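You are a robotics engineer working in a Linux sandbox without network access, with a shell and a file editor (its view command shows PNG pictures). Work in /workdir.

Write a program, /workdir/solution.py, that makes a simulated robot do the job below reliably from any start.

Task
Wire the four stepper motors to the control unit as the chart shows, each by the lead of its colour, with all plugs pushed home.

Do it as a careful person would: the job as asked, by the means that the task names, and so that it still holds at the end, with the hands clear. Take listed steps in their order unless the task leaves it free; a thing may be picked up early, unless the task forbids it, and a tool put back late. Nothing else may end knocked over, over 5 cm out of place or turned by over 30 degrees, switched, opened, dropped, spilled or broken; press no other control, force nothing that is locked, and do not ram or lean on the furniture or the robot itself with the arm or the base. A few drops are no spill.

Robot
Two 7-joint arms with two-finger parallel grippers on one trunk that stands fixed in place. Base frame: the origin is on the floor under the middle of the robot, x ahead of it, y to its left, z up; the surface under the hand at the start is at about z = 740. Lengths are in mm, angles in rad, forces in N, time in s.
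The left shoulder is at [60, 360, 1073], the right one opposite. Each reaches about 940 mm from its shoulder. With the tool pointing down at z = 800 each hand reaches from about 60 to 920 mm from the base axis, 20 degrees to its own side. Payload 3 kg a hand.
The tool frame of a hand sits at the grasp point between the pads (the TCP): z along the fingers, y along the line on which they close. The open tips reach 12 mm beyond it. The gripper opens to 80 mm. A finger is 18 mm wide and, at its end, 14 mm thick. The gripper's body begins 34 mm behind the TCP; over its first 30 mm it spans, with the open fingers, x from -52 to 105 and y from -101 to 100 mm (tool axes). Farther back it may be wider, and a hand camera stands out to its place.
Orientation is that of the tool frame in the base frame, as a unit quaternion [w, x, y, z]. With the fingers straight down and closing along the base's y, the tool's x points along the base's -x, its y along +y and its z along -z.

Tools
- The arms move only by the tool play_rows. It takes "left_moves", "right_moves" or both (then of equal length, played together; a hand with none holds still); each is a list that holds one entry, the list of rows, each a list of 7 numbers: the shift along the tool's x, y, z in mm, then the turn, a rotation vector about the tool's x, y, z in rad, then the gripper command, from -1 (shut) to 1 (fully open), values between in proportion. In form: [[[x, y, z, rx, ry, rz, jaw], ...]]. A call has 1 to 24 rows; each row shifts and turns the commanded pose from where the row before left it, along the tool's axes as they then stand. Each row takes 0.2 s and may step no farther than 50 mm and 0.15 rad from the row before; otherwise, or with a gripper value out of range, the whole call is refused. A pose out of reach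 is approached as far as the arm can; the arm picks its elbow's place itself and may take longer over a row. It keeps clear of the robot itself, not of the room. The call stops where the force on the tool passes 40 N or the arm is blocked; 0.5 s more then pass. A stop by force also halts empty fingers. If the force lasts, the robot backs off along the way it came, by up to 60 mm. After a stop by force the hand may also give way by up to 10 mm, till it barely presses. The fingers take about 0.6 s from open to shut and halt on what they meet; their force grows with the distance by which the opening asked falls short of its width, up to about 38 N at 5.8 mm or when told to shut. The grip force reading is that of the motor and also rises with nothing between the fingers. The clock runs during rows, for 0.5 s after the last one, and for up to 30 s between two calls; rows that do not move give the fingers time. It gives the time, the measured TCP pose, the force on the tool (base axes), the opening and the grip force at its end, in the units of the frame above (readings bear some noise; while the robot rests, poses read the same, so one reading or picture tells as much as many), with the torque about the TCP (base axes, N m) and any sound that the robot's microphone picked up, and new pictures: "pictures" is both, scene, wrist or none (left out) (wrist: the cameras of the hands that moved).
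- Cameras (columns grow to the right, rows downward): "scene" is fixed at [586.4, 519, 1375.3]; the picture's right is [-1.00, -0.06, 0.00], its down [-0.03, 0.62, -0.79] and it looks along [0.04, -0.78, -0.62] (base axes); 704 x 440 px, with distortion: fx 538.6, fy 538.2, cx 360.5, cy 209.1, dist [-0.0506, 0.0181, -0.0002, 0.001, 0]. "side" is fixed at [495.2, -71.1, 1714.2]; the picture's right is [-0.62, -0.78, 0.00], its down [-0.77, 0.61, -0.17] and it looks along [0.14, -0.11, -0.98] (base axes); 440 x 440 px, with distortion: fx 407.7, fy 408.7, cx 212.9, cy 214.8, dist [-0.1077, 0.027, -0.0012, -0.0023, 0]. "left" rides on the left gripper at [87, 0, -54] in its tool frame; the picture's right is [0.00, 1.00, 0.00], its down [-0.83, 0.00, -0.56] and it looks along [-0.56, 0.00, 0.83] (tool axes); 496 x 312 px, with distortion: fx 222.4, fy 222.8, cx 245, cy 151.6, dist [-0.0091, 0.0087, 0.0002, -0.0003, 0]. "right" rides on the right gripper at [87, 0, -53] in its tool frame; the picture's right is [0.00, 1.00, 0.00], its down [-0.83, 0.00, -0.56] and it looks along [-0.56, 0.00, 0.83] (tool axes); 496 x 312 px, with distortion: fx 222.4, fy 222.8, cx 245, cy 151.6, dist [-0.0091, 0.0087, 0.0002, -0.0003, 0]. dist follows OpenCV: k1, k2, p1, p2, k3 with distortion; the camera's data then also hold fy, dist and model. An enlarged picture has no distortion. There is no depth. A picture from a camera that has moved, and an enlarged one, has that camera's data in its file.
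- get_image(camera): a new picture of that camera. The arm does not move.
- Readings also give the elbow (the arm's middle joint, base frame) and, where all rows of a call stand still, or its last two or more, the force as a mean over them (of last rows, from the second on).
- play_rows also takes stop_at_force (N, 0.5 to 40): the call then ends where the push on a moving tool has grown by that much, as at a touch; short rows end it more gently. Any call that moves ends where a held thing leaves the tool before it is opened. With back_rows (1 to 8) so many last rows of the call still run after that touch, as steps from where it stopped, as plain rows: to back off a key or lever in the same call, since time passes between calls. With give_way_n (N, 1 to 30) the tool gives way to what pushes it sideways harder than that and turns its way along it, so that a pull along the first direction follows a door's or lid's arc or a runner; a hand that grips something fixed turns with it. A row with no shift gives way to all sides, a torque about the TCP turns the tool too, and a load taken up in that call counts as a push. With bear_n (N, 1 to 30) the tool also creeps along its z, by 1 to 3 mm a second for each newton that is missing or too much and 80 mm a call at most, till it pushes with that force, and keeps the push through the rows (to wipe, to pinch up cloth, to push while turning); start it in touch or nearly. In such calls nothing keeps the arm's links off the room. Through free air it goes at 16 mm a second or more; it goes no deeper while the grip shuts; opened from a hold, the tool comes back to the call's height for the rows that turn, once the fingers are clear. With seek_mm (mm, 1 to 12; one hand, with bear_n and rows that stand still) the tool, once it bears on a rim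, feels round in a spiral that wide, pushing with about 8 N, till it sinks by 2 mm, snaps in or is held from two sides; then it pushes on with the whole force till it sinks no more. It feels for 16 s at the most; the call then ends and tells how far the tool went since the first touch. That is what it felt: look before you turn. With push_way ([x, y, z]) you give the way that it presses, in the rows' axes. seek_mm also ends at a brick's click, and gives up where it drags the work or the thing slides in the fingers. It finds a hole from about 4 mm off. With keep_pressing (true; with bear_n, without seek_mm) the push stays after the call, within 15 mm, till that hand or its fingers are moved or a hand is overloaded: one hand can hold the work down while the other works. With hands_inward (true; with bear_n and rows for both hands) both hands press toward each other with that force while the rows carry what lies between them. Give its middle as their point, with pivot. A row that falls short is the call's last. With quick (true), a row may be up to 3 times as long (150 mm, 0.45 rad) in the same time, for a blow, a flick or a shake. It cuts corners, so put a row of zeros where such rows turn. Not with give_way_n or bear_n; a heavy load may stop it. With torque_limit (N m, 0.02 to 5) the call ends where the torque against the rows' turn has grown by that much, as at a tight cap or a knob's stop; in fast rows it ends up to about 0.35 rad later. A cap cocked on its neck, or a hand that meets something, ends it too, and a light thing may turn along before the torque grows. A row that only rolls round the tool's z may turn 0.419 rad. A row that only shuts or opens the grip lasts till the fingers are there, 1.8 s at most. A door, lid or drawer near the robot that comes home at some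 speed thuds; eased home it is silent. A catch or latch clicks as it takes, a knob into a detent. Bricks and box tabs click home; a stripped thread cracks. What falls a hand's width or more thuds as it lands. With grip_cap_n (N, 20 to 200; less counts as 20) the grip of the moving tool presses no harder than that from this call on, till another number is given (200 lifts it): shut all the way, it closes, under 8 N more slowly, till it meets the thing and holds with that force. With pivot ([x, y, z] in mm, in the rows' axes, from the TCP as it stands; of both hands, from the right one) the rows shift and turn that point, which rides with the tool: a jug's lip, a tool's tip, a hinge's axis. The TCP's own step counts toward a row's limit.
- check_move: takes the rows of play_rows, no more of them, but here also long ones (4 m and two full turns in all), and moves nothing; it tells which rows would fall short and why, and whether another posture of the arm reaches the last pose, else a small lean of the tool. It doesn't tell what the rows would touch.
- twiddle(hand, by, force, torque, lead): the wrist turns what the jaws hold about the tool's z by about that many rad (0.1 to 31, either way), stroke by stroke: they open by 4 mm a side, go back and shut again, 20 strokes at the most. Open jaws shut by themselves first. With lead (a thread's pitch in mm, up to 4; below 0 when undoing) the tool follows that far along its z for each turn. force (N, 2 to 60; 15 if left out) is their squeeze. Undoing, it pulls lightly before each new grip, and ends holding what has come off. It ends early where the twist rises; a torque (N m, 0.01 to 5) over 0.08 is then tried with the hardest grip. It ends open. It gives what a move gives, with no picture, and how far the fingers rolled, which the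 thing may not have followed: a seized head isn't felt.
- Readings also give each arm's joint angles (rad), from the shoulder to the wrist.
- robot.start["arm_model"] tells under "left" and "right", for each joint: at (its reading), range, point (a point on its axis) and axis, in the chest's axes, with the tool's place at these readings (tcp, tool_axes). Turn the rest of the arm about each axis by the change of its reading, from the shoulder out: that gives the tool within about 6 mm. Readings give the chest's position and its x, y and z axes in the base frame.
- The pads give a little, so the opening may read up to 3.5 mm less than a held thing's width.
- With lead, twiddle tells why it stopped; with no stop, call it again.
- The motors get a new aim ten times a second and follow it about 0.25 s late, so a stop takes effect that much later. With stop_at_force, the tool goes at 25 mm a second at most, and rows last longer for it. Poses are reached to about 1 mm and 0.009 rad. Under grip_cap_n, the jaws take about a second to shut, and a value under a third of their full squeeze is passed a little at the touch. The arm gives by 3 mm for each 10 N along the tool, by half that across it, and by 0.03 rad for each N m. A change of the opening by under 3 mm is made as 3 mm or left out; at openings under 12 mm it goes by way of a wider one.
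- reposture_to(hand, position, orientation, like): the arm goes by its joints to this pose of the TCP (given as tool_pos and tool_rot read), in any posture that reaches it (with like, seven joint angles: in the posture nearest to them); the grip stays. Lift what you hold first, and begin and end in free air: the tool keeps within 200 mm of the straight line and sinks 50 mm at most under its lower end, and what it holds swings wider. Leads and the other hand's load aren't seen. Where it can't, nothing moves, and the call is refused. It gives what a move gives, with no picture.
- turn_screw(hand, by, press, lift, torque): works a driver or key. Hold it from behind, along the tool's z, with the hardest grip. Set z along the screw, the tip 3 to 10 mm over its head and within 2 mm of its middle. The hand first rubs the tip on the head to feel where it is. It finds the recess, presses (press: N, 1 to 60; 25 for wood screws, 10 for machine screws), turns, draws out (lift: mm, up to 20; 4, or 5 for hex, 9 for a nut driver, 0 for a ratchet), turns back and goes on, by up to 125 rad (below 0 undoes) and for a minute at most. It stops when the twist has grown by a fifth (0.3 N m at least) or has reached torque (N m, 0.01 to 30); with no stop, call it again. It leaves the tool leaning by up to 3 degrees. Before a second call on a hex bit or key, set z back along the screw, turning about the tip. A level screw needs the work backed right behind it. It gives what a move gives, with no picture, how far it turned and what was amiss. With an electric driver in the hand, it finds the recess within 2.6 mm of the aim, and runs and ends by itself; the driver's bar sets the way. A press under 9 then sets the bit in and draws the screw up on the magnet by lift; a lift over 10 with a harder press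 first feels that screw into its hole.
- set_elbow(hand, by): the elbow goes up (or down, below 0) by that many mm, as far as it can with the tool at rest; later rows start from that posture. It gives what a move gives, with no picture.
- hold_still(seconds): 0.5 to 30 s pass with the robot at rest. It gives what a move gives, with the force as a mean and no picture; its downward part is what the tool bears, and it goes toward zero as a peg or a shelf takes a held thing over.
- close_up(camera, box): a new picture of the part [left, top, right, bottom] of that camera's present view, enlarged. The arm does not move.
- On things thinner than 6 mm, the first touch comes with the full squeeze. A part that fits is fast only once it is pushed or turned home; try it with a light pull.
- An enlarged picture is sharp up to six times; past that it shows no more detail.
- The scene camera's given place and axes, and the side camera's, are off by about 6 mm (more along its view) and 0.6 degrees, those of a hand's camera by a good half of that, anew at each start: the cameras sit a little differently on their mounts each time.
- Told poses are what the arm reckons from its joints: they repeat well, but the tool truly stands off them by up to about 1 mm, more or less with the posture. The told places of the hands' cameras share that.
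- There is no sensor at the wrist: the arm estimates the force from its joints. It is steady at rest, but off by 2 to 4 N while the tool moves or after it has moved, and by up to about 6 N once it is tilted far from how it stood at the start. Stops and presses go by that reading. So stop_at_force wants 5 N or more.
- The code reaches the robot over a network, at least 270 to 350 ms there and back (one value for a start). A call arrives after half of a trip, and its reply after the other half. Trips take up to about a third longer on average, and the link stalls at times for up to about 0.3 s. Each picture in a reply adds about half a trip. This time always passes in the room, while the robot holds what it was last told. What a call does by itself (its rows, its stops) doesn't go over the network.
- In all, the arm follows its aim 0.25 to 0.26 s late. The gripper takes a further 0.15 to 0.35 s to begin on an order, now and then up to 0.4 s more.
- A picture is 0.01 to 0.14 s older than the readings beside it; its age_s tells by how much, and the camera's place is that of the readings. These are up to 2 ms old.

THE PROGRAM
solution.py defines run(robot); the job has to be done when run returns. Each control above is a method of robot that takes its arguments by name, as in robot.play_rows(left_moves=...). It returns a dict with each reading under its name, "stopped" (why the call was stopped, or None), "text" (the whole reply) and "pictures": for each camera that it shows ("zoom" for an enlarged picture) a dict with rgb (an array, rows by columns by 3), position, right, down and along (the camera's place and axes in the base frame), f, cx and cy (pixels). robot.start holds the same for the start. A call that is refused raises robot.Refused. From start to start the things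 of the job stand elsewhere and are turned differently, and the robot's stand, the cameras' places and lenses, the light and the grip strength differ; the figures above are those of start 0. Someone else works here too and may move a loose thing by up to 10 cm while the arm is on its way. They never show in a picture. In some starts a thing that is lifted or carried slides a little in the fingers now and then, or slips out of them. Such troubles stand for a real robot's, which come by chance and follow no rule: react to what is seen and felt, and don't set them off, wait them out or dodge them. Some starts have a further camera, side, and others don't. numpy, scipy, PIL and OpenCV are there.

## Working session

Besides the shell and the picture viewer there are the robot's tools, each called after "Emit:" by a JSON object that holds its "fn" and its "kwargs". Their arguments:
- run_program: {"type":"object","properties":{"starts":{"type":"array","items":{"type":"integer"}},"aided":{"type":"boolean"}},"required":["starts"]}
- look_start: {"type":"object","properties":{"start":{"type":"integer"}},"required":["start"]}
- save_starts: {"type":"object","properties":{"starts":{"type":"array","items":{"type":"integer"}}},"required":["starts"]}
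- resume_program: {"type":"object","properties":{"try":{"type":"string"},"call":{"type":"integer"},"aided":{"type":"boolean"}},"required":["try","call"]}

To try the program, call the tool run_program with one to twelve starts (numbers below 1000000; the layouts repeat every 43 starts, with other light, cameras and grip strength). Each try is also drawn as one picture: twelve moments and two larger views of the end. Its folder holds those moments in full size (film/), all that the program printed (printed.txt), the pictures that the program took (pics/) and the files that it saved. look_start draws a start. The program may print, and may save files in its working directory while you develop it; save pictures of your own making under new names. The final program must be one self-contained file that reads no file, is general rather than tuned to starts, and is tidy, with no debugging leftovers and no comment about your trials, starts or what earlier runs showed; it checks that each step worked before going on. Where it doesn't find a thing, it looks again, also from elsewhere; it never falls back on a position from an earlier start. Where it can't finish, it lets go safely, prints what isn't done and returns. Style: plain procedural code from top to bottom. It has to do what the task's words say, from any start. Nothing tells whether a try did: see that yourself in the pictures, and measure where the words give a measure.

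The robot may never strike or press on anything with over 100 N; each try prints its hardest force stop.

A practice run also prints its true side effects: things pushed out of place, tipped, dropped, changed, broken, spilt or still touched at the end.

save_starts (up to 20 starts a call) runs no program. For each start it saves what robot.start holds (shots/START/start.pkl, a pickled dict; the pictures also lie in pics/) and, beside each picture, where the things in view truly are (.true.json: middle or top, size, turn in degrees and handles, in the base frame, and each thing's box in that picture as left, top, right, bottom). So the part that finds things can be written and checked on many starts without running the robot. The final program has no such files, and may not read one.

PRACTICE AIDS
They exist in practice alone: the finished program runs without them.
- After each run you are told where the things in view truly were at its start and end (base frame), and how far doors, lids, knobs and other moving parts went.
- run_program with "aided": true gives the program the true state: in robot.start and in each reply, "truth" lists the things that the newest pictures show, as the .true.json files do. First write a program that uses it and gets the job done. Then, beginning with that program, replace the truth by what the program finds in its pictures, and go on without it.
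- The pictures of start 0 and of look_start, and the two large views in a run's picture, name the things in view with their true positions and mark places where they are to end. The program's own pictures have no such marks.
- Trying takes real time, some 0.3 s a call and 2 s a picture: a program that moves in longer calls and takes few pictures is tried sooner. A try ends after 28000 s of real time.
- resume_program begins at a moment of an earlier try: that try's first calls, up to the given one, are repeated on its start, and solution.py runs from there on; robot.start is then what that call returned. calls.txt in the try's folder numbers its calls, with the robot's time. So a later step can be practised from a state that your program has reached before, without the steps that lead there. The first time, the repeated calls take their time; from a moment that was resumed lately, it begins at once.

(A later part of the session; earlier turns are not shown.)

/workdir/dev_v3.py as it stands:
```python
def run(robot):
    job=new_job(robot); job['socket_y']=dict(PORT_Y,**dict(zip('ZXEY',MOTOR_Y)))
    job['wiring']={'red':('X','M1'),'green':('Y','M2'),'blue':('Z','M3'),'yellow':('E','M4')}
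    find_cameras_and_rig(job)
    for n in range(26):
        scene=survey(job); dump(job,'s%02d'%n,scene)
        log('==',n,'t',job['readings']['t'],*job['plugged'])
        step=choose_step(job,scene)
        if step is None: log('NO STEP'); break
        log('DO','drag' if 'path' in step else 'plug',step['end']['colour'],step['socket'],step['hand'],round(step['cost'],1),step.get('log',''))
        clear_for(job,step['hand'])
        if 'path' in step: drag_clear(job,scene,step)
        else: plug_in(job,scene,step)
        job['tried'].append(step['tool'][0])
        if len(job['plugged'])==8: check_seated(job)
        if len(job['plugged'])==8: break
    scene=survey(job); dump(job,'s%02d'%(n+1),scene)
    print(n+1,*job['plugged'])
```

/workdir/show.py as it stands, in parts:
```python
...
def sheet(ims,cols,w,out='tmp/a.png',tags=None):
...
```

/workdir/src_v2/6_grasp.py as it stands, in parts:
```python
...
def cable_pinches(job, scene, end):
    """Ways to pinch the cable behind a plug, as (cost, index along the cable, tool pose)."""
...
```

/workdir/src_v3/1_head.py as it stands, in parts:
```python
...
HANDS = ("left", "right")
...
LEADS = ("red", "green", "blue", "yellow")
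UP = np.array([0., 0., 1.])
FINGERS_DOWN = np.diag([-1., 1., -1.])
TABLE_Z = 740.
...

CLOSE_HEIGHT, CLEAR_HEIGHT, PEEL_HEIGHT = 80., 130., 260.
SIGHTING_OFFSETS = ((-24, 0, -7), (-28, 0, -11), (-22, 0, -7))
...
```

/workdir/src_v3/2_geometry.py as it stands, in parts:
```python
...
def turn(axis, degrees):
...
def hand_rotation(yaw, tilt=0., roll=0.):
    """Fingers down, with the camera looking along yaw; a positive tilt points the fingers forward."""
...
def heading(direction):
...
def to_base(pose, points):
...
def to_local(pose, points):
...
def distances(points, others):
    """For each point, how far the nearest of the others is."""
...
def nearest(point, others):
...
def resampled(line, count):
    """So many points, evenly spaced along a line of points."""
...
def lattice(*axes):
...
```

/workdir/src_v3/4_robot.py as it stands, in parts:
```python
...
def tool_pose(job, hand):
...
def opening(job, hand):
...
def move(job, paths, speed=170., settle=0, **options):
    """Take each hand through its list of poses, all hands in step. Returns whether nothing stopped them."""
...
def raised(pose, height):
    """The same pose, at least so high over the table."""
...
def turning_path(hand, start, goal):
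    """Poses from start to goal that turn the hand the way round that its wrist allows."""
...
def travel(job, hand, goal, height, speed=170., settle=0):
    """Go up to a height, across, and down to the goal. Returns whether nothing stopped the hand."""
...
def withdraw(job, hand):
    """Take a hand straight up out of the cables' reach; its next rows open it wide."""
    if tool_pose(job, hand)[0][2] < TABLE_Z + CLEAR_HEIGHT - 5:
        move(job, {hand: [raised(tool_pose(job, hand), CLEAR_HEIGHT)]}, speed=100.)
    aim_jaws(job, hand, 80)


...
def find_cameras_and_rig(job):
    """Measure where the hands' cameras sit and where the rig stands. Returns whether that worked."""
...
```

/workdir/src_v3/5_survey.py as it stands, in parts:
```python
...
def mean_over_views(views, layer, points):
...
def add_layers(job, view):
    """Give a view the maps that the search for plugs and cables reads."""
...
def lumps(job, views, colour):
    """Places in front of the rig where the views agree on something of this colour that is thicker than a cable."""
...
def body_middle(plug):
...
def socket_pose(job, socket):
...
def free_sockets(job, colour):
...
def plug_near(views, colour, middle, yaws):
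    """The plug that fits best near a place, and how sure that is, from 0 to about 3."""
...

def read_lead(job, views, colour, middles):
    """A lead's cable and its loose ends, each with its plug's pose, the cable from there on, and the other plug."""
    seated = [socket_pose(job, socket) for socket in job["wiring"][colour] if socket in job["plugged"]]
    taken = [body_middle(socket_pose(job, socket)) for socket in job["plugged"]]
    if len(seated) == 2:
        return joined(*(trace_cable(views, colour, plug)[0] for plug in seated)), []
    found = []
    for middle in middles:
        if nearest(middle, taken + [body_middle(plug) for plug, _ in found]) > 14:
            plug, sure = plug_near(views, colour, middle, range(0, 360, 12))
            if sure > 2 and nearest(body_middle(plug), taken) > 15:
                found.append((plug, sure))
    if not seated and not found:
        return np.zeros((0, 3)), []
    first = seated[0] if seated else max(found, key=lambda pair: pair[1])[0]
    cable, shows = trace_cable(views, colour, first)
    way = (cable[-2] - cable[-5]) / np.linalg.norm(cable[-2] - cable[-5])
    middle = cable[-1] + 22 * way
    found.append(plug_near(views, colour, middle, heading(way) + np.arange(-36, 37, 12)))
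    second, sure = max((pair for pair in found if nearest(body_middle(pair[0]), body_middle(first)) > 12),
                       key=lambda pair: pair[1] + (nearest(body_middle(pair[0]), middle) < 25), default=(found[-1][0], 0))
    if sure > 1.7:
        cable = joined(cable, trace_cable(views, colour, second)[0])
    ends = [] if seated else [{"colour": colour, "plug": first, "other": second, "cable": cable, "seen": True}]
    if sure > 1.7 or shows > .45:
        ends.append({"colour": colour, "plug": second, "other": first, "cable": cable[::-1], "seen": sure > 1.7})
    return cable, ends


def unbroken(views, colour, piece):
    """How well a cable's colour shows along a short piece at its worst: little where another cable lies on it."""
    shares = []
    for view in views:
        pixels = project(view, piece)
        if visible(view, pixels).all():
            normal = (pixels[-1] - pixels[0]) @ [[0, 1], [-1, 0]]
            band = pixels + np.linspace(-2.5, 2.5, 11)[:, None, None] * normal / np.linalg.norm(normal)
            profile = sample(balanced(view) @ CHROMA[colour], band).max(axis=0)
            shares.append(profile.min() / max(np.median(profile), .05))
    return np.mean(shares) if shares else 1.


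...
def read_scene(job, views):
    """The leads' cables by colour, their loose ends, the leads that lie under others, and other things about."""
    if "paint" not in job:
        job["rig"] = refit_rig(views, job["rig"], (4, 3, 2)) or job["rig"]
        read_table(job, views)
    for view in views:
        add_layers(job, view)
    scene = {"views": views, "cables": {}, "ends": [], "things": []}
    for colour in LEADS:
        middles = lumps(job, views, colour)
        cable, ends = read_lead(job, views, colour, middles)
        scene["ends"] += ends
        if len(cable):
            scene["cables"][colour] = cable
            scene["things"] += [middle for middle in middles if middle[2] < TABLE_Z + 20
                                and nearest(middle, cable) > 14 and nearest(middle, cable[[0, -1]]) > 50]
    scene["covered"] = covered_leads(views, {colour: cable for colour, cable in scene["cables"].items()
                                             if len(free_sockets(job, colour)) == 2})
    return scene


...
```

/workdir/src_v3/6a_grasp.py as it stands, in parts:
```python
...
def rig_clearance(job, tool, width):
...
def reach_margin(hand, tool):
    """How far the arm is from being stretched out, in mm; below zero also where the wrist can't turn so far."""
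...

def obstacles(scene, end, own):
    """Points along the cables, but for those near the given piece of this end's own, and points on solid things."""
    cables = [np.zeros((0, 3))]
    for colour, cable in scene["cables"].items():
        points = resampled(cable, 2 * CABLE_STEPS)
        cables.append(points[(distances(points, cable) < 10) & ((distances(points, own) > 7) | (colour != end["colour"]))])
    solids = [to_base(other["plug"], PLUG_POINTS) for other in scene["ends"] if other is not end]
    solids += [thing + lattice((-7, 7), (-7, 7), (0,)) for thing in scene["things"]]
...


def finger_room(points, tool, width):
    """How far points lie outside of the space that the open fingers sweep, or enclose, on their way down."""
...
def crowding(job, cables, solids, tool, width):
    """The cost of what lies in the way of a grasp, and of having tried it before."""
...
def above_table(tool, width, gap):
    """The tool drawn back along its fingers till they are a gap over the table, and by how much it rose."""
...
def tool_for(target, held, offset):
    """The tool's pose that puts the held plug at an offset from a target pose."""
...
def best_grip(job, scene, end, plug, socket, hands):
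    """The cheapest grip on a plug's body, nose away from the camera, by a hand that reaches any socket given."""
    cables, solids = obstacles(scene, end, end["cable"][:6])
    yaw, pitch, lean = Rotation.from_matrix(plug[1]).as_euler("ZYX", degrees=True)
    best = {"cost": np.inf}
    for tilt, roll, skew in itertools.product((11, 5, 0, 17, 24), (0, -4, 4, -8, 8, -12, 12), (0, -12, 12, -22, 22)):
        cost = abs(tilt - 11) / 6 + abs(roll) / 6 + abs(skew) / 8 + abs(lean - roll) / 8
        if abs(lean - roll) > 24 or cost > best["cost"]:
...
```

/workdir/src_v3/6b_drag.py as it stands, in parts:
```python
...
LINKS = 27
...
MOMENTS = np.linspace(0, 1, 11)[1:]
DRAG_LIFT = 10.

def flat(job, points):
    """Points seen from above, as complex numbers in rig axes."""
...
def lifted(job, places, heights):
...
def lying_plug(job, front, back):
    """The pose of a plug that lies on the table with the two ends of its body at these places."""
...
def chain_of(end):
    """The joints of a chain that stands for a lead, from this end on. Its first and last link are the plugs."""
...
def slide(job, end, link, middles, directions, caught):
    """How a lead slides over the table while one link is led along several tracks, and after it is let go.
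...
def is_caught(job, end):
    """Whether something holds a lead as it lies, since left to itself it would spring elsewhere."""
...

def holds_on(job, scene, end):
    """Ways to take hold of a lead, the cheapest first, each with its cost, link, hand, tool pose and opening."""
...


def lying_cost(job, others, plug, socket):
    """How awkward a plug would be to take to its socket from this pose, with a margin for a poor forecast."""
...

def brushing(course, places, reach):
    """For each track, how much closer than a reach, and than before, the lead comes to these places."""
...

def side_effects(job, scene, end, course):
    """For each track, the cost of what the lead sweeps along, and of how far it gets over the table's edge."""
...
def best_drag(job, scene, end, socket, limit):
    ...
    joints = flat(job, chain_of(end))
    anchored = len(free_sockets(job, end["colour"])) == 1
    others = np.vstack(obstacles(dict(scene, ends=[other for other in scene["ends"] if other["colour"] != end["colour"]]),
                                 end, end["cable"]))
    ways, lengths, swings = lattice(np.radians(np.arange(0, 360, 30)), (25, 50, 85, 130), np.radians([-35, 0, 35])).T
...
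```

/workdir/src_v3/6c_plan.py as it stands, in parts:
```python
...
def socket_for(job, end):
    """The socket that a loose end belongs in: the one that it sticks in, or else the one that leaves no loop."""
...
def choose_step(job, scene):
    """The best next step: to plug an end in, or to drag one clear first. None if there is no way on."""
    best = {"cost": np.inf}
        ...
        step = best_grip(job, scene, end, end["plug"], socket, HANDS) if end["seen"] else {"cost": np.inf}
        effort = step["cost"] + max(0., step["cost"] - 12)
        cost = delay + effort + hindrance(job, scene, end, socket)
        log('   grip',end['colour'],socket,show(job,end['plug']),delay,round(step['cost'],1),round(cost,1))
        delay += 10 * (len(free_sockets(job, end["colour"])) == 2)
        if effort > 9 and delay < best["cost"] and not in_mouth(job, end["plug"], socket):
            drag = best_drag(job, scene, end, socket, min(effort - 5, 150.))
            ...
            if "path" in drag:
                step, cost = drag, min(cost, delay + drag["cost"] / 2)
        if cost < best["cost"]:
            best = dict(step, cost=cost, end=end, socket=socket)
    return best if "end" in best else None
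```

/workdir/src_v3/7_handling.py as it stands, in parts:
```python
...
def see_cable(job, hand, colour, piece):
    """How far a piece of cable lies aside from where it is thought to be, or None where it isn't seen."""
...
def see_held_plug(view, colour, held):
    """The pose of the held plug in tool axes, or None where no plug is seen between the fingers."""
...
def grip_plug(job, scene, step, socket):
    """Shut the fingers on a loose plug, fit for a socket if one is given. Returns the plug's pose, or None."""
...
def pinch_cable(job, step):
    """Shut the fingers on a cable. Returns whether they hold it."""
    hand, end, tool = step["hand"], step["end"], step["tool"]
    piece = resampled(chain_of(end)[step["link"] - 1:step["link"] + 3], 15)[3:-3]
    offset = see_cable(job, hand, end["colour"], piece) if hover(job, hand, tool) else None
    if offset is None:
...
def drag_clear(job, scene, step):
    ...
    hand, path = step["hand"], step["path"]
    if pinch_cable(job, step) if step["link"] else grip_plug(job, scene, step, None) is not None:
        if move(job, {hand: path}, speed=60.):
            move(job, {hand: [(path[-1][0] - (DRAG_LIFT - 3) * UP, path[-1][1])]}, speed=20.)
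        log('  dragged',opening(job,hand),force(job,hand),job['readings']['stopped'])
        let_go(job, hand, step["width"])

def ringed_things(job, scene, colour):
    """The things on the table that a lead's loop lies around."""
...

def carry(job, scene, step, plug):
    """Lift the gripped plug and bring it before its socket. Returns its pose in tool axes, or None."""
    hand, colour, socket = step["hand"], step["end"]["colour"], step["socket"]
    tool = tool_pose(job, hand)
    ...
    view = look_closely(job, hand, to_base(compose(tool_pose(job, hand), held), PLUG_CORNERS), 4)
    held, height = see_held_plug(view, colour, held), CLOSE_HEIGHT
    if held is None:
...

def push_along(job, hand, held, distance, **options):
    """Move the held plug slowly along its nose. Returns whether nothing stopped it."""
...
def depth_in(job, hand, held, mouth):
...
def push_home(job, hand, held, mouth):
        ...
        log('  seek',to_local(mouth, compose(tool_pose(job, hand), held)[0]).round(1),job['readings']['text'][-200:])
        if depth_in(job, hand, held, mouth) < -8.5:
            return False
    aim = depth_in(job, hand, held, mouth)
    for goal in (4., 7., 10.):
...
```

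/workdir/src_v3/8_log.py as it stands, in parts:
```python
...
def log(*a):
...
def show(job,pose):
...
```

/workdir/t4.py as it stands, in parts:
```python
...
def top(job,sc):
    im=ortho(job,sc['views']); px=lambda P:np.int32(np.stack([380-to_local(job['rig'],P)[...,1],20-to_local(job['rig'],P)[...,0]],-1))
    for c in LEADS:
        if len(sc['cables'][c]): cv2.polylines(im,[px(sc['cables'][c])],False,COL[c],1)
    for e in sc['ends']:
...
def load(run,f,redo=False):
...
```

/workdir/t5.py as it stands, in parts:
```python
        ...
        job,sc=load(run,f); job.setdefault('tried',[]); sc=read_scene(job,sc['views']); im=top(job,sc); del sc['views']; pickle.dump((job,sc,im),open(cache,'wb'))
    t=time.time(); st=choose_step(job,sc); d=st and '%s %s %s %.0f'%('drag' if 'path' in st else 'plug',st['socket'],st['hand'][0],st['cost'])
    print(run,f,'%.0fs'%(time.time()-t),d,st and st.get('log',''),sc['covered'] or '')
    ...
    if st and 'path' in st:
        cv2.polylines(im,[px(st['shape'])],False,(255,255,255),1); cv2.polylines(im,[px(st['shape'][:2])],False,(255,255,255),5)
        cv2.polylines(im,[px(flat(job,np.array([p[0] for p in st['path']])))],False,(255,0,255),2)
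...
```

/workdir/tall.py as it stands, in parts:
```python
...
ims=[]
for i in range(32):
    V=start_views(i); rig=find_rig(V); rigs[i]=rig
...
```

View /workdir/tmp/a.png

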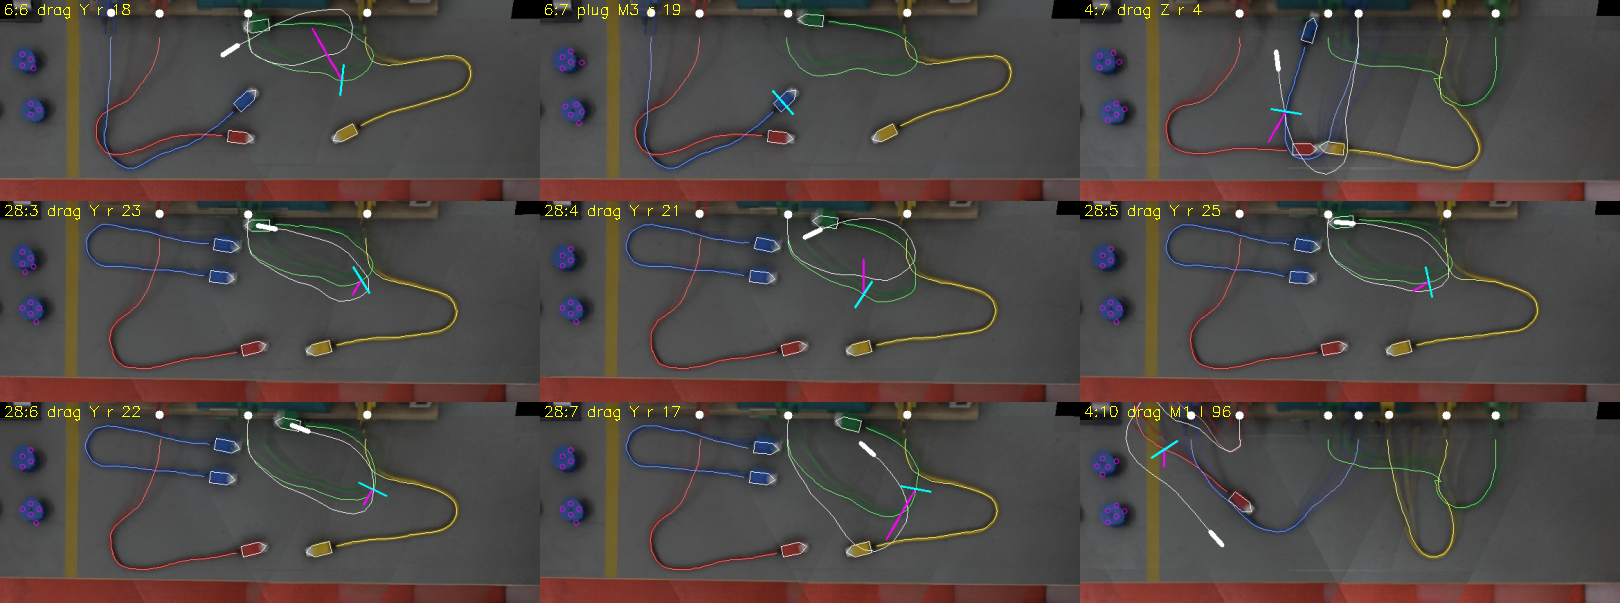

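```bash
cd /workdir && python3 lg.py 015 28:2-2 6:4-5 4:3-3 -v | cut -c1-140 | grep -v '^$'; OMP_NUM_THREADS=1 python3 t5.py 015/28:1 015/28:2 015/6:3 015/6:4 015/6:5 015/4:2 015/4:3 015/13:3 015/13:4 >/dev/null
```

```text
#### 28
2 
     grip green Y (-7 44 8|60 7 1) 0.0 inf inf
     drag green Y 23.6 (8, 210, 85, -35, '(-4 -73 6|1 0 0)')
     grip yellow E (-192 -17 4|124 2 2) 10.0 0.2 10.2
   plug yellow E right 10.2 | grasp 0.1 (-183 -28 14|124 -8 0) seated 0.4
#### 6
4 
     grip green Y (-22 59 6|74 6 -5) 0.0 inf inf
     drag green Y 30.6 (9, 239, 85, -35, '(-2 -64 6|8 0 0)')
     grip blue M3 (-163 124 5|-72 2 -2) 0.0 12.5 30.9
     drag blue M3 7.6 (9, 270, 130, 0, '(-135 5 6|-67 0 0)')
   drag blue M3 left 3.8 (9, 270, 130, 0, '(-135 5 6|-67 0 0)')
5 
     grip green Y (-22 59 6|71 9 -4) 0.0 inf inf
     drag green Y 30.3 (7, 210, 85, -35, '(-2 -80 6|0 0 0)')
     grip blue M3 (-117 18 5|-47 -1 -1) 0.0 1.0 19.0
     grip yellow E (-159 -71 5|137 2 0) 10.0 0.0 10.0
   plug yellow E right 10.0 | grasp 0.0 (-148 -79 12|137 -10 -0) seated 1.1
#### 4
3 
     grip green Y (-10 6 7|67 -0 3) 0.0 inf inf
     drag green Y 21.2 (5, 180, 85, -35, '(-43 -73 7|11 0 0)')
     grip yellow E (-136 -1 7|114 1 3) 10.0 2.8 12.8
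   drag green Y right 10.6 (5, 180, 85, -35, '(-43 -73 7|11 0 0)')
```

View /workdir/tmp/a.png

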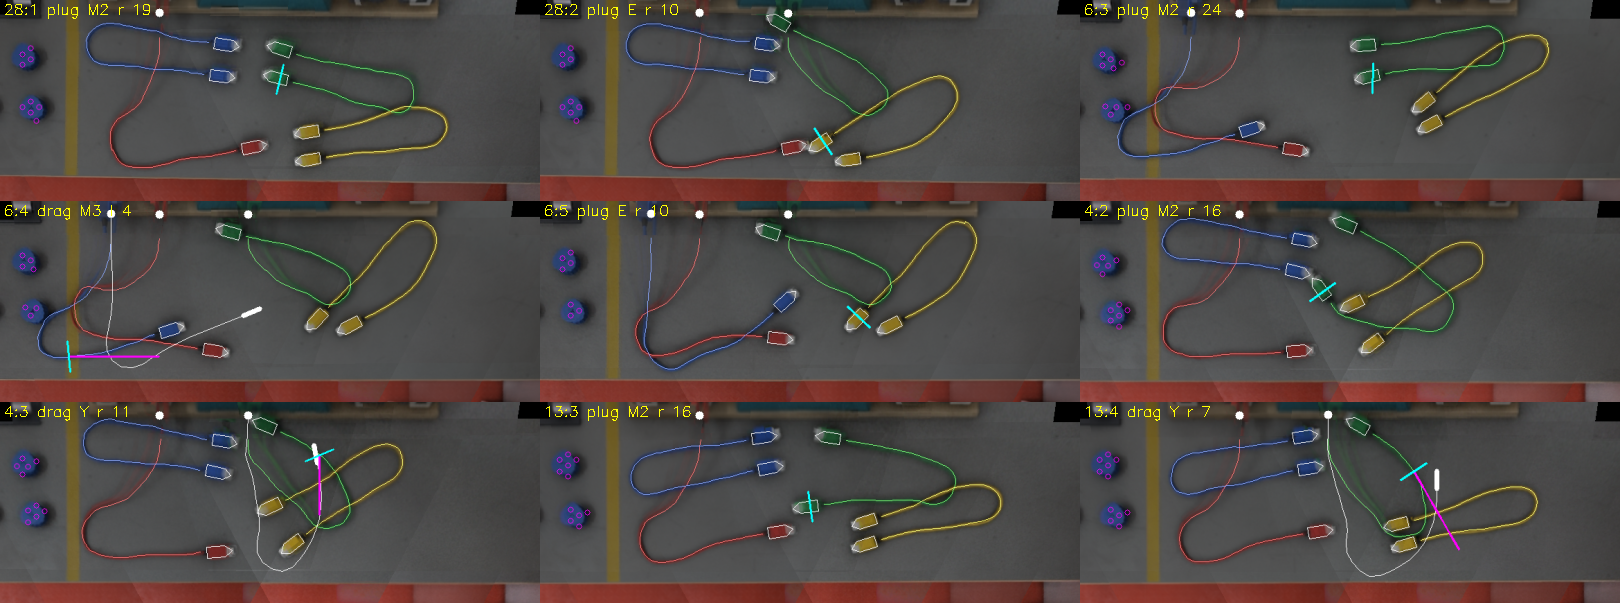

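```bash
cd /workdir && python3 - <<'E'
def sub(p,*pairs):
    p='/workdir/src/'+p; s=open(p).read()
    for a,b in pairs:
        assert s.count(a)==1,(p,a,s.count(a))
        s=s.replace(a,b)
    open(p,'w').write(s)
sub('1_head.py',("CLOSE_HEIGHT, CLEAR_HEIGHT, PEEL_HEIGHT = 80., 130., 260.","CLOSE_HEIGHT, CLEAR_HEIGHT = 80., 130."))
sub('4_robot.py',('''    """Take a hand straight up out of the cables' reach; its next rows open it wide."""
    if tool_pose(job, hand)[0][2] < TABLE_Z + CLEAR_HEIGHT - 5:
        move(job, {hand: [raised(tool_pose(job, hand), CLEAR_HEIGHT)]}, speed=100.)
''','''    """Take a hand straight up out of the cables' reach and unwind its wrist; its next rows open it wide."""
    above = raised(tool_pose(job, hand), CLEAR_HEIGHT)
    if tool_pose(job, hand)[0][2] < above[0][2] - 5:
        move(job, {hand: [above, *turning_path(hand, above, (above[0], FINGERS_DOWN))[:-1]]}, speed=100.)
'''))
sub('5_survey.py',('''    found.append(plug_near(views, colour, middle, heading(way) + np.arange(-36, 37, 12)))
    second, sure = max((pair for pair in found if nearest(body_middle(pair[0]), body_middle(first)) > 12),
                       key=lambda pair: pair[1] + (nearest(body_middle(pair[0]), middle) < 25), default=(found[-1][0], 0))
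''','''    traced = plug_near(views, colour, middle, heading(way) + np.arange(-36, 37, 12))
    doubles_back = np.mean(distances(cable[-20:], cable[:-30]) < 4) > .5
    second, sure = max((pair for pair in found + [traced] * (not doubles_back)
                        if nearest(body_middle(pair[0]), [body_middle(first), *taken]) > 12),
                       key=lambda pair: pair[1] + (nearest(body_middle(pair[0]), middle) < 25), default=(traced[0], 0))
'''),("    if sure > 1.7 or shows > .45:","    if sure > 1.7 or shows > .45 and not doubles_back and to_local(job[\"rig\"], middle)[0] > job[\"table_edge\"] - 20:"),
('''def unbroken(''','''def overhang(job, views, colour):
    """A piece of this colour's cable that runs to the table's front edge, or None."""
    ways = np.array([turn("z", yaw)[:, 0] for yaw in range(-50, 51, 10)])
    starts = lattice((job["table_edge"] + 5,), np.arange(-400, 300, 1.5), (2, 6, 10))
    pieces = to_base(job["rig"], starts[:, None, None] + ways[:, None] * np.arange(0, 25, 3)[:, None]).reshape(-1, 9, 3)
    shows = mean_over_views(views, "thin " + colour, pieces).mean(axis=1)
    log('   overhang',colour,shows.max().round(2),to_local(job['rig'],pieces[shows.argmax(),4]).round())
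    return pieces[shows.argmax()] if shows.max() > .5 else None


def strike_off_missing(job, views):
    """Forget any seated plug that the views no longer show in its socket."""
    for socket, seat in list(job["plugged"].items()):
        body = to_base(socket_pose(job, socket), lattice((-20, -13, -6), (-4, 4), (0,)))
        log('    in',socket,mean_over_views(views, seat["colour"], body).mean().round(2))
        if mean_over_views(views, seat["colour"], body).mean() < .2:
            del job["plugged"][socket]


def unbroken('''),
('''    scene = {"views": views, "cables": {}, "ends": [], "things": []}
''','''    strike_off_missing(job, views)
    scene = {"views": views, "cables": {}, "ends": [], "things": [], "overhangs": {}}
'''),
('''        scene["ends"] += ends
''','''        scene["ends"] += ends
        piece = overhang(job, views, colour) if len(ends) < len(free_sockets(job, colour)) else None
        if piece is not None:
            scene["overhangs"][colour] = piece
'''),
('''the leads that lie under others, and other things about."""''','''those that lie under others or hang off, and other things."""'''))
s=open('/workdir/src/6b_drag.py').read()
a=s.index('def holds_on'); b=s.index('def lying_cost')
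s=s[:a]+'''def cable_pinches(job, scene, end, piece):
    """Ways to pinch a piece of a lead's cable, each with its cost, hand, tool pose and opening."""
    place, way, pinches = piece.mean(axis=0), piece[-1] - piece[0], []
    cables, solids = obstacles(scene, end["colour"], piece, None)
    for about in (0, 180):
        best = {"cost": 18.}
        for tilt, skew in itertools.product((0, 11), (0, -15, 15, -30, 30, -45, 45)):
            rotation, width = hand_rotation(heading(way) + about + skew, tilt), 16 + (skew / 12) ** 2
            tool, _ = above_table((place - 6 * rotation[:, 2], rotation), width, 0.)
            hand = max(HANDS, key=lambda hand: reach_margin(hand, tool))
            cost = (tilt / 11 + abs(skew) / 10 + max(0., 60 - reach_margin(hand, tool)) / 10
                    + max(0., place[2] - TABLE_Z - 12) / 5 + crowding(job, cables, solids, tool, width))
            if cost < best["cost"] and reach_margin(hand, tool) > 10:
                best = {"cost": cost, "hand": hand, "tool": tool, "width": width, "piece": piece,
                        "direction": heading(way) + skew}
        pinches += [best] if "tool" in best else []
    return pinches


def holds_on(job, scene, end):
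    """Ways to take hold of a lead by one of its links, the cheapest first."""
    chain = chain_of(end)
    grip = best_grip(job, scene, end, end["plug"], None, HANDS) if end["seen"] else {}
    holds = [dict(grip, link=0, direction=heading(grip["tool"][1][:, 1]) + 90)] if "tool" in grip else []
    for link in range(2, LINKS - 7):
        piece = resampled(chain[link - 1:link + 3], 13)[2:-2]
        if flat(job, piece[4]).real > job["table_edge"] + 5 and nearest(piece[4], end["cable"]) < 5:
            holds += [dict(pinch, link=link, cost=pinch["cost"] + link / 5) for pinch in cable_pinches(job, scene, end, piece)]
    return sorted(holds, key=lambda hold: hold["cost"])


'''+s[b:]
a=s.index('def side_effects')
s=s[:a]+'''def rings(lines, places):
    """For each line, whether it lies around any of these places."""
    return np.any(abs(np.diff(np.unwrap(np.angle(lines[:, None] - places[:, None]))).sum(axis=2)) > 4, axis=1)


def rings_a_thing(job, scene, colour):
    return rings(flat(job, scene["cables"][colour])[None], flat(job, np.reshape(scene["things"], (-1, 3))))[0]


def side_effects(job, scene, end, course, aloft):
    """For each track, the cost of what the lead sweeps along or ends around, and of how far it leaves the table."""
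    things = flat(job, np.reshape(scene["things"], (-1, 3)))
    plugs = flat(job, np.reshape([body_middle(other["plug"]) for other in scene["ends"] if other["colour"] != end["colour"]], (-1, 3)))
    beyond = np.maximum(job["table_edge"] + np.r_[40, 40, np.full(LINKS - 3, 8), 40, 40] - course.real, 0).max(axis=2)
    landing = np.maximum(26 - abs(course[-1][:, aloft, None] - things), 0).max(axis=(1, 2), initial=0.)
    return (2.5 * (brushing(course[..., ~aloft], things, 22) + landing) + 70 * rings(course[-1], things)
            + .4 * brushing(course, plugs, 16) + .8 * (beyond.max(axis=0) - beyond[0]))


def passable(job, hold, path):
    return all(reach_margin(hold["hand"], pose) > 10 and rig_clearance(job, pose, hold["width"]) > 2 for pose in path)


def best_drag(job, scene, end, socket, limit):
    """The cheapest way, under a limit, to draw a plug to where it is easy to grip, and its lead off any thing."""
    joints = flat(job, chain_of(end))
    anchored = len(free_sockets(job, end["colour"])) == 1
    lift = LOOP_LIFT if rings_a_thing(job, scene, end["colour"]) else DRAG_LIFT
    others = np.vstack(obstacles(dict(scene, ends=[other for other in scene["ends"] if other["colour"] != end["colour"]]),
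                                 end["colour"], end["cable"], None))
    ways, lengths, swings = lattice(np.radians(np.arange(0, 360, 30)), (25, 50, 85, 130), np.radians([-35, 0, 35])).T
    best, links, caught = {"cost": limit}, [], is_caught(job, end)
    for hold in holds_on(job, scene, end):
        link, tool = hold["link"], hold["tool"]
        if hold["cost"] > best["cost"] or len(links) == (8 if lift == DRAG_LIFT else LINKS) or link in links:
            continue
        links.append(link)
        shifts, start = lengths * np.exp(1j * ways), joints[link:link + 2].mean()
        slack = max(.8 * abs(np.diff(joints[link:-1])).sum(), abs(start - joints[-2])) if anchored else np.inf
        possible = np.flatnonzero((abs(start + shifts - joints[-2]) < slack) & ((start + shifts).real < -20))
        direction = np.radians(hold["direction"] - heading(job["rig"][1][:, 0]))
        course = slide(job, end, link, start + np.outer(MOMENTS, shifts[possible]),
                       np.exp(1j * (direction + np.outer(MOMENTS, swings[possible]))), caught)
        aloft = (abs(np.arange(LINKS + 1) - link - .5) < 7) & (lift == LOOP_LIFT)
        costs = hold["cost"] + lengths[possible] / 25 + 2 * abs(swings[possible]) + side_effects(job, scene, end, course, aloft)
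        for cost, shape, k in zip(costs, course[-1], possible):
            if cost < best["cost"]:
                own = np.vstack([lifted(job, shape[5:], 10.), lifted(job, (shape[5:] + shape[4:-1]) / 2, 10.)])
                cost += lying_cost(job, np.vstack([others, own]), lying_plug(job, *shape[:2]), socket)
            if cost < best["cost"]:
                path = [(tool[0] + share * (lifted(job, shifts[k], 0.) - job["rig"][0]) + lift * UP,
                         turn("z", share * np.degrees(swings[k])) @ tool[1]) for share in np.linspace(0, 1, 6)]
                path.append((path[-1][0] + (3 - lift) * UP, path[-1][1]))
                hits = [finger_room(others, pose, 4 if link else 16) < 0 for pose in path[1:]]
                cost += (1 - np.argmax(hits) / len(hits)) * lengths[k] / 5 * any(hits)
                if cost < best["cost"] and passable(job, hold, path):
                    best = dict(hold, cost=cost, path=path, log=(link, int(np.degrees(ways[k])), int(lengths[k]), int(np.degrees(swings[k])), lift, show(job, lying_plug(job, *shape[:2]))), shape=shape)
    return best


def best_haul(job, scene, colour):
    """A way to haul in a lead that hangs over the table's edge, by a high arc towards the rig; or None."""
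    piece, end = scene["overhangs"][colour], {"colour": colour}
    side = np.sign(sum(job["socket_y"][socket] for socket in job["wiring"][colour]))
    y = next((job["socket_y"][socket] for socket in job["wiring"][colour] if socket in job["plugged"]), flat(job, piece[0]).imag)
    arc = to_base(job["rig"], [[-20, np.clip(y + 50 * side, -250, 250), 175], [-115, np.clip(y + 125 * side, -270, 270), 20]])
    for pinch in sorted(cable_pinches(job, scene, end, piece), key=lambda pinch: pinch["cost"]):
        path = [(place, pinch["tool"][1]) for place in (pinch["tool"][0] + LOOP_LIFT * UP, *arc)]
        for hand in HANDS:
            if passable(job, dict(pinch, hand=hand), [pinch["tool"], *path]):
                return dict(pinch, hand=hand, path=path, end=end, socket=None)
    return None


'''
s=s.replace("DRAG_LIFT = 10.","DRAG_LIFT, LOOP_LIFT = 10., 35.")
s=s.replace("def cable_pinches(job, scene, end, piece)","def cable_pinches(job, scene, colour, piece)").replace('obstacles(scene, end["colour"], piece, None)','obstacles(scene, colour, piece, None)')
s=s.replace('for pinch in cable_pinches(job, scene, end, piece)]','\n                      for pinch in cable_pinches(job, scene, end["colour"], piece)]').replace('link / 5) \n','link / 5)\n')
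s=s.replace('piece, end = scene["overhangs"][colour], {"colour": colour}','piece = scene["overhangs"][colour]').replace('cable_pinches(job, scene, end, piece), key','cable_pinches(job, scene, colour, piece), key').replace('end=end, socket=None)','colour=colour)')
open('/workdir/src/6b_drag.py','w').write(s)
sub('6a_grasp.py',('''def obstacles(scene, end, own):
    """Points along the cables, but for those near the given piece of this end's own, and points on solid things."""
    cables = [np.zeros((0, 3))]
    for colour, cable in scene["cables"].items():''','''def obstacles(scene, colour, piece, end):
    """Points along the cables and points on solid things, but for a piece of one cable and for one end's plug."""
    cables = [np.zeros((0, 3))]
    for other, cable in scene["cables"].items():'''),('((distances(points, own) > 7) | (colour != end["colour"]))','((distances(points, piece) > 7) | (other != colour))'),
('obstacles(scene, end, end["cable"][:6])','obstacles(scene, end["colour"], end["cable"][:6], end)'))
sub('6c_plan.py',('''    best = {"cost": np.inf}
''','''    for colour in scene["overhangs"]:
        haul = best_haul(job, scene, colour)
        if haul:
            return haul
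    best = {"cost": np.inf}
'''),('''        effort = step["cost"] + max(0., step["cost"] - 12)
''','''        effort = step["cost"] + max(0., step["cost"] - 12) + 70 * rings_a_thing(job, scene, end["colour"])
'''),('''        delay += 10 * (len(free_sockets(job, end["colour"])) == 2)
''','''        anchored = len(free_sockets(job, end["colour"])) == 1
        delay += 0 if anchored else 10
'''),('delay + drag["cost"] / 2)','delay + drag["cost"] / (4 if anchored else 2))'),('end=end, socket=socket)','end=end, colour=end["colour"], socket=socket)'),
('to plug an end in, or to drag one clear first.','to plug an end in, or to drag or haul a lead first.'))
s=open('/workdir/src/7_handling.py').read()
a=s.index('def ringed_things'); b=s.index('def carry'); s=s[:a]+s[b:]
a=s.index('    held, height = see_held_plug'); b=s.index('def push_along')
s=s[:a]+'''    held = see_held_plug(view, colour, held)
    if held is None:
        return None
    goal = tool_for(socket_pose(job, socket), held, SIGHTING_OFFSETS[0])
    return held if travel(job, hand, goal, CLOSE_HEIGHT, speed=110., settle=3) else None


'''+s[b:]
open('/workdir/src/7_handling.py','w').write(s)
sub('7_handling.py',('def carry(job, scene, step, plug)','def carry(job, step, plug)'),('carry(job, scene, step, plug)','carry(job, step, plug)'),
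('''    hand, end, tool = step["hand"], step["end"], step["tool"]
    piece = resampled(chain_of(end)[step["link"] - 1:step["link"] + 3], 15)[3:-3]
    offset = see_cable(job, hand, end["colour"], piece)''','''    hand, tool = step["hand"], step["tool"]
    offset = see_cable(job, hand, step["colour"], step["piece"])'''),
('''    if pinch_cable(job, step) if step["link"] else grip_plug(job, scene, step, None) is not None:
        if move(job, {hand: path}, speed=60.):
            move(job, {hand: [(path[-1][0] - (DRAG_LIFT - 3) * UP, path[-1][1])]}, speed=20.)
''','''    if pinch_cable(job, step) if "piece" in step else grip_plug(job, scene, step, None) is not None:
        move(job, {hand: path}, speed=60., stop_at_force=9)
'''),
('''        if depth_in(job, hand, held, mouth) < -8.5:
            return False
''','''        if "snap" in job["readings"]["text"] or depth_in(job, hand, held, mouth) < -8.5:
            return "snap" in job["readings"]["text"]
'''))
s=open('/workdir/src/7_handling.py').read().replace('step["end"]["colour"]','step["colour"]'); open('/workdir/src/7_handling.py','w').write(s)
s=open('dev_v3.py').read().replace("step['end']['colour'],step['socket']","step['colour'],step.get('socket','HAUL')").replace('range(26)','range(32)'); open('dev_v3.py','w').write(s)
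s=open('t5.py').read().replace("st['socket']","st.get('socket')").replace("cv2.polylines(im,[px(st['shape'])]","st.setdefault('shape',np.zeros(2,complex)); cv2.polylines(im,[px(st['shape'])]"); open('t5.py','w').write(s)
s=open('t4.py').read().replace("for c in LEADS:\n        if len","for c in sc['cables']:\n        if len"); open('t4.py','w').write(s)
E
rm tmp/c_*.pkl; OMP_NUM_THREADS=1 python3 t5.py -v 015/12:0 015/14:4 015/14:8 015/14:11 015/12:9 015/14:12 015/28:2 015/6:5 012/12:8 | grep -v '   grip\|   drag' | tr '\n' ' ' | sed 's/    in / /g; s/ 01[25] /\n/g'
```

```text
015 12:0 2s plug E r 11    E 1.0  M3 0.75
14:4 4s plug M2 r 24    E 1.0  M3 0.75  M2 0.66  Y 1.0  X 0.98    overhang red 0.86 [-223.  157.   10.]
14:8 0s drag None l 0    E 1.0  M3 0.75  M2 0.75  Y 1.0  X 0.98  Z 1.0  M4 0.5
14:11 1s drag M1 l 94 (7, 150, 130, -35, 10.0, '(-89 58 6|-68 0 0)')   X 1.0  E 1.0  M2 0.75  Y 1.0  M3 0.83  Z 1.0    overhang red 0.63 [-225.  110.   10.]
12:9 0s drag None l 0    E 1.0  M3 0.66  M2 0.75  Y 1.0  X 0.0  Z 0.0  M4 0.5    overhang red 0.28 [-226.  183.    6.]
14:12 1s drag Z l 13 (14, 300, 130, 0, 10.0, '(-191 111 6|94 0 0)')   X 1.0  M2 0.83
28:2 1s drag Y r 5 (5, 180, 85, -35, 10.0, '(-29 -43 6|-1 0 0)')   X 1.0  Z 1.0  M2 0.75
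6:5 1s drag Y r 8 (9, 239, 85, -35, 10.0, '(-2 -62 6|9 0 0)')   X 1.0  E 1.0  M2 0.75  Y 0.99  M3 0.75  Z 1.0
12:8 3s drag M4 r 91 (5, 29, 25, -35, 10.0, '(-94 -62 7|48 0 0)')  
```

View /workdir/tmp/a.png

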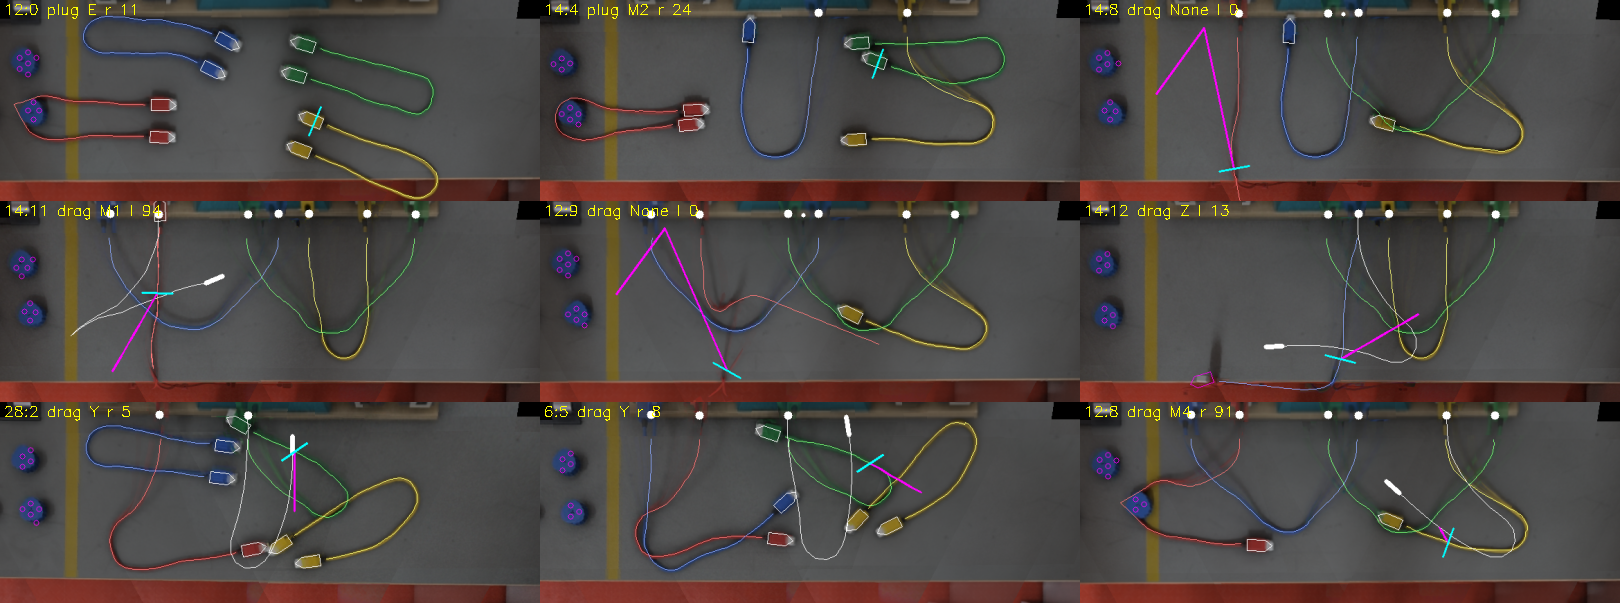

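```bash
cd /workdir && cat > ed.py <<'E'
def sub(p,*pairs):
    p='/workdir/src/'+p; s=open(p).read()
    for a,b in pairs:
        assert s.count(a)==1,(p,a,s.count(a))
        s=s.replace(a,b)
    open(p,'w').write(s)
E
python3 - <<'E'
from ed import sub
sub('5_survey.py',("np.mean(distances(cable[-20:], cable[:-30]) < 4) > .5","np.mean(distances(cable[-20:] * [1, 1, 0], cable[:-30] * [1, 1, 0]) < 4) > .5"),
('job["table_edge"] - 20:','job["table_edge"] + 15:'),
('''        log('    in',socket,mean_over_views(views, seat["colour"], body).mean().round(2))
        if mean_over_views(views, seat["colour"], body).mean() < .2:
''','''        if max(mean_over_views([view], seat["colour"], body).mean() for view in views) < .15:
            log('  MISSING',socket)
'''))
E
cat > t9.py <<'E'
from t4 import *
import dev
ims=[]
for f in sys.argv[2:]:
    run,f=f.split('/'); job,sc,im=pickle.load(open('tmp/c_%s_%s.pkl'%(run,f),'rb'))
    for e in sc['ends']:
        if e['colour']!=sys.argv[1]: continue
        t=time.time(); st=best_drag(job,sc,e,socket_for(job,e),150.); print(f,round(time.time()-t),rings_a_thing(job,sc,e['colour']),round(st['cost'],1),st.get('log'))
        px=lambda z:np.int32(np.stack([380-z.imag,20-z.real],-1)); i=im.copy()
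        if 'path' in st:
            cv2.polylines(i,[px(st['shape'])],False,(255,255,255),1); cv2.polylines(i,[px(st['shape'][:2])],False,(255,255,255),5)
            cv2.polylines(i,[px(flat(job,np.array([p[0] for p in st['path']])))],False,(255,0,255),2); cv2.polylines(i,[px(flat(job,to_base(st['tool'],[[0,-22,0],[0,22,0]])))],False,(0,255,255),2)
        ims.append(i[:,:520])
sheet(ims,3,520)
E
OMP_NUM_THREADS=1 python3 t5.py -r 015/14:11 015/14:12;  OMP_NUM_THREADS=1 python3 t9.py red 015/12:0 015/14:4 012/12:8
```

```text
015 14:11 1s drag M1 l 94 (7, 150, 130, -35, 10.0, '(-89 58 6|-68 0 0)') 
015 14:12 0s drag None l 9  
12:0 2 True 6.2 (9, 300, 85, 0, 35.0, '(-189 74 6|-111 0 0)')
12:0 2 True 5.0 (6, 239, 50, 35, 35.0, '(-114 101 6|-72 0 0)')
14:4 2 True 12.3 (9, 330, 85, 0, 35.0, '(-193 134 6|-117 0 0)')
14:4 2 True 14.4 (17, 0, 130, -35, 35.0, '(-154 138 6|-132 0 0)')
12:8 2 True 10.4 (15, 239, 85, 35, 35.0, '(-190 -24 7|-91 0 0)')
```

View /workdir/tmp/a.png

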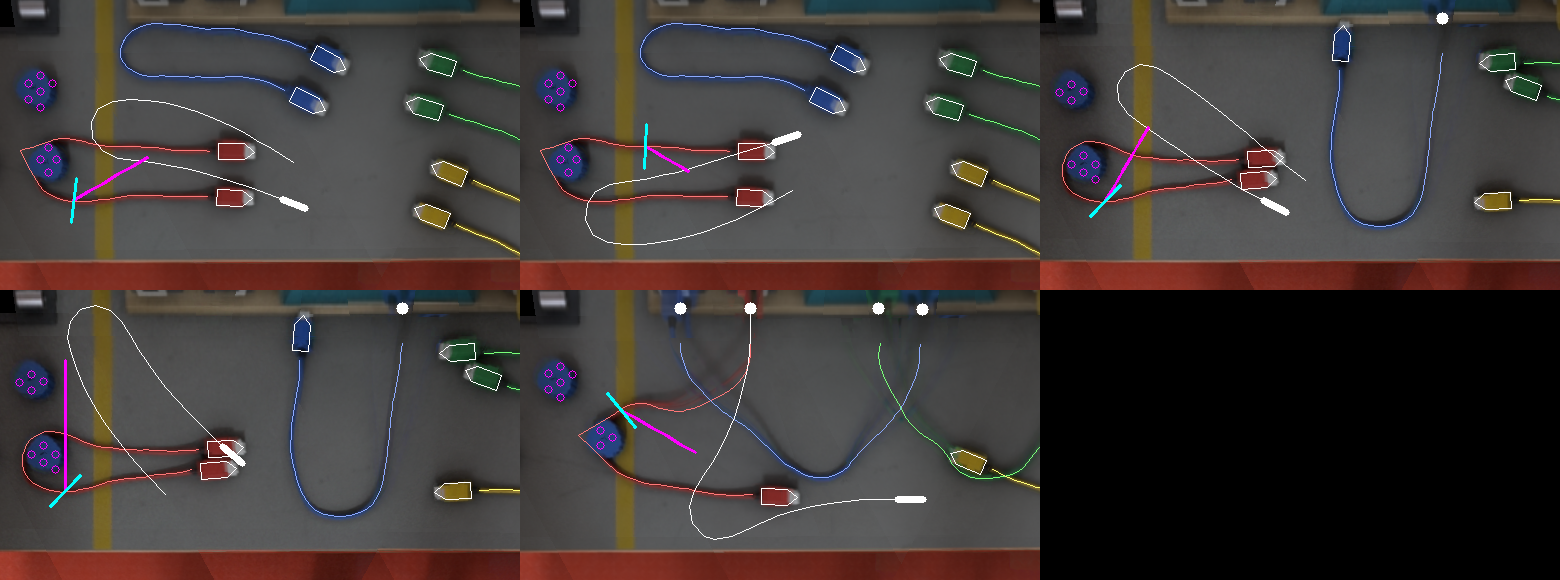

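```bash
cd /workdir && python3 - <<'E'
from ed import sub
sub('5_survey.py',('''            if sure > 2 and nearest(body_middle(plug), taken) > 15:
                found.append((plug, sure))''','''            if sure > 2 and may_be_loose(job, plug, taken):
                found.append((plug, sure))'''),
('''                        if nearest(body_middle(pair[0]), [body_middle(first), *taken]) > 12),''','''                        if may_be_loose(job, pair[0], [body_middle(first), *taken])),'''),
('''def read_lead(''','''def may_be_loose(job, plug, taken):
    """Whether a plug is in front of the rig and is none of those whose middles are given."""
    return to_local(job["rig"], body_middle(plug))[0] < -3 and nearest(body_middle(plug), taken) > 12


def read_lead('''))
sub('6b_drag.py',('''        if hold["cost"] > best["cost"] or len(links) == (8 if lift == DRAG_LIFT else LINKS) or link in links:
''','''        if hold["cost"] > best["cost"] or len(links) == 8 or link in links or (
                lift == LOOP_LIFT and nearest(tool[0], scene["things"]) > 45):
'''))
s=open('dev_v3.py').read()
s=s.replace("def run(robot):\n","def run(robot):\n    if PRE: robot.start['pictures']={h:robot.get_image(camera=h)['pictures'][h] for h in HANDS}\n")
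s=s.replace("    find_cameras_and_rig(job)\n","    if PRE:\n        for h in HANDS: withdraw(job,h)\n    find_cameras_and_rig(job)\n    for s in PRE: job['plugged'][s]={'colour':[c for c in LEADS if s in job['wiring'][c]][0],'hand':'left','depth':None}\n")
s="PRE=[]\n"+s
open('dev_v3.py','w').write(s)
E
OMP_NUM_THREADS=1 python3 t5.py -r 015/14:11; grep '^==' runs/015_start14/log.txt | sed -n '9p'; grep '^==' runs/015_start12/log.txt | sed -n '10p'; grep -n ' 49[0-9]\.\| 50[0-9]\.' runs/015_start14/calls.txt | head -20 | tr '\n' ';'
```

```text
015 14:11 0s plug M1 l 92  
== 8 t 492.9 E M3 M2 Y X
== 9 t 540.4 X E M2 Y M3 Z
239:239 490.1 s get_image;240:240 492.9 s play_rows;241:241 493.3 s get_image;242:242 493.8 s get_image;243:243 501.6 s play_rows;244:244 504.7 s play_rows;245:245 506.6 s play_rows;246:246 507.0 s close_up;247:247 509.6 s play_rows;
```

```bash
cd /workdir && OMP_NUM_THREADS=1 python3 t5.py -v 015/14:11 | cut -c1-100; OMP_NUM_THREADS=1 python3 - <<'E'
from t4 import *
job,sc=load('015','14:11')
for v in sc['views']: add_layers(job,v)
V=sc['views']
for m in lumps(job,V,'red'):
    p,s=plug_near(V,'red',m,range(0,360,12)); print(to_local(job['rig'],m).round(),show(job,p),round(s,2))
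sheet([v['rgb'] for v in V[::2]],3,496)
E
```

```text
   grip red M1 (-8 153 52|3 -8 -3) 90.0 2.3 92.3
015 14:11 0s plug M1 l 92  
[-20. 152.  42.] (-2 151 40|-0 4 -1) 3.06
[ -8. 152.  27.] (0 151 37|-0 6 1) 3.09
[-32. 148.  57.] (-8 153 52|3 -8 -3) 2.36
[-232.  156.    7.] (-224 165 6|24 -0 0) 0.47
[  0. 148.   7.] (17 150 12|3 1 5) 2.0
```

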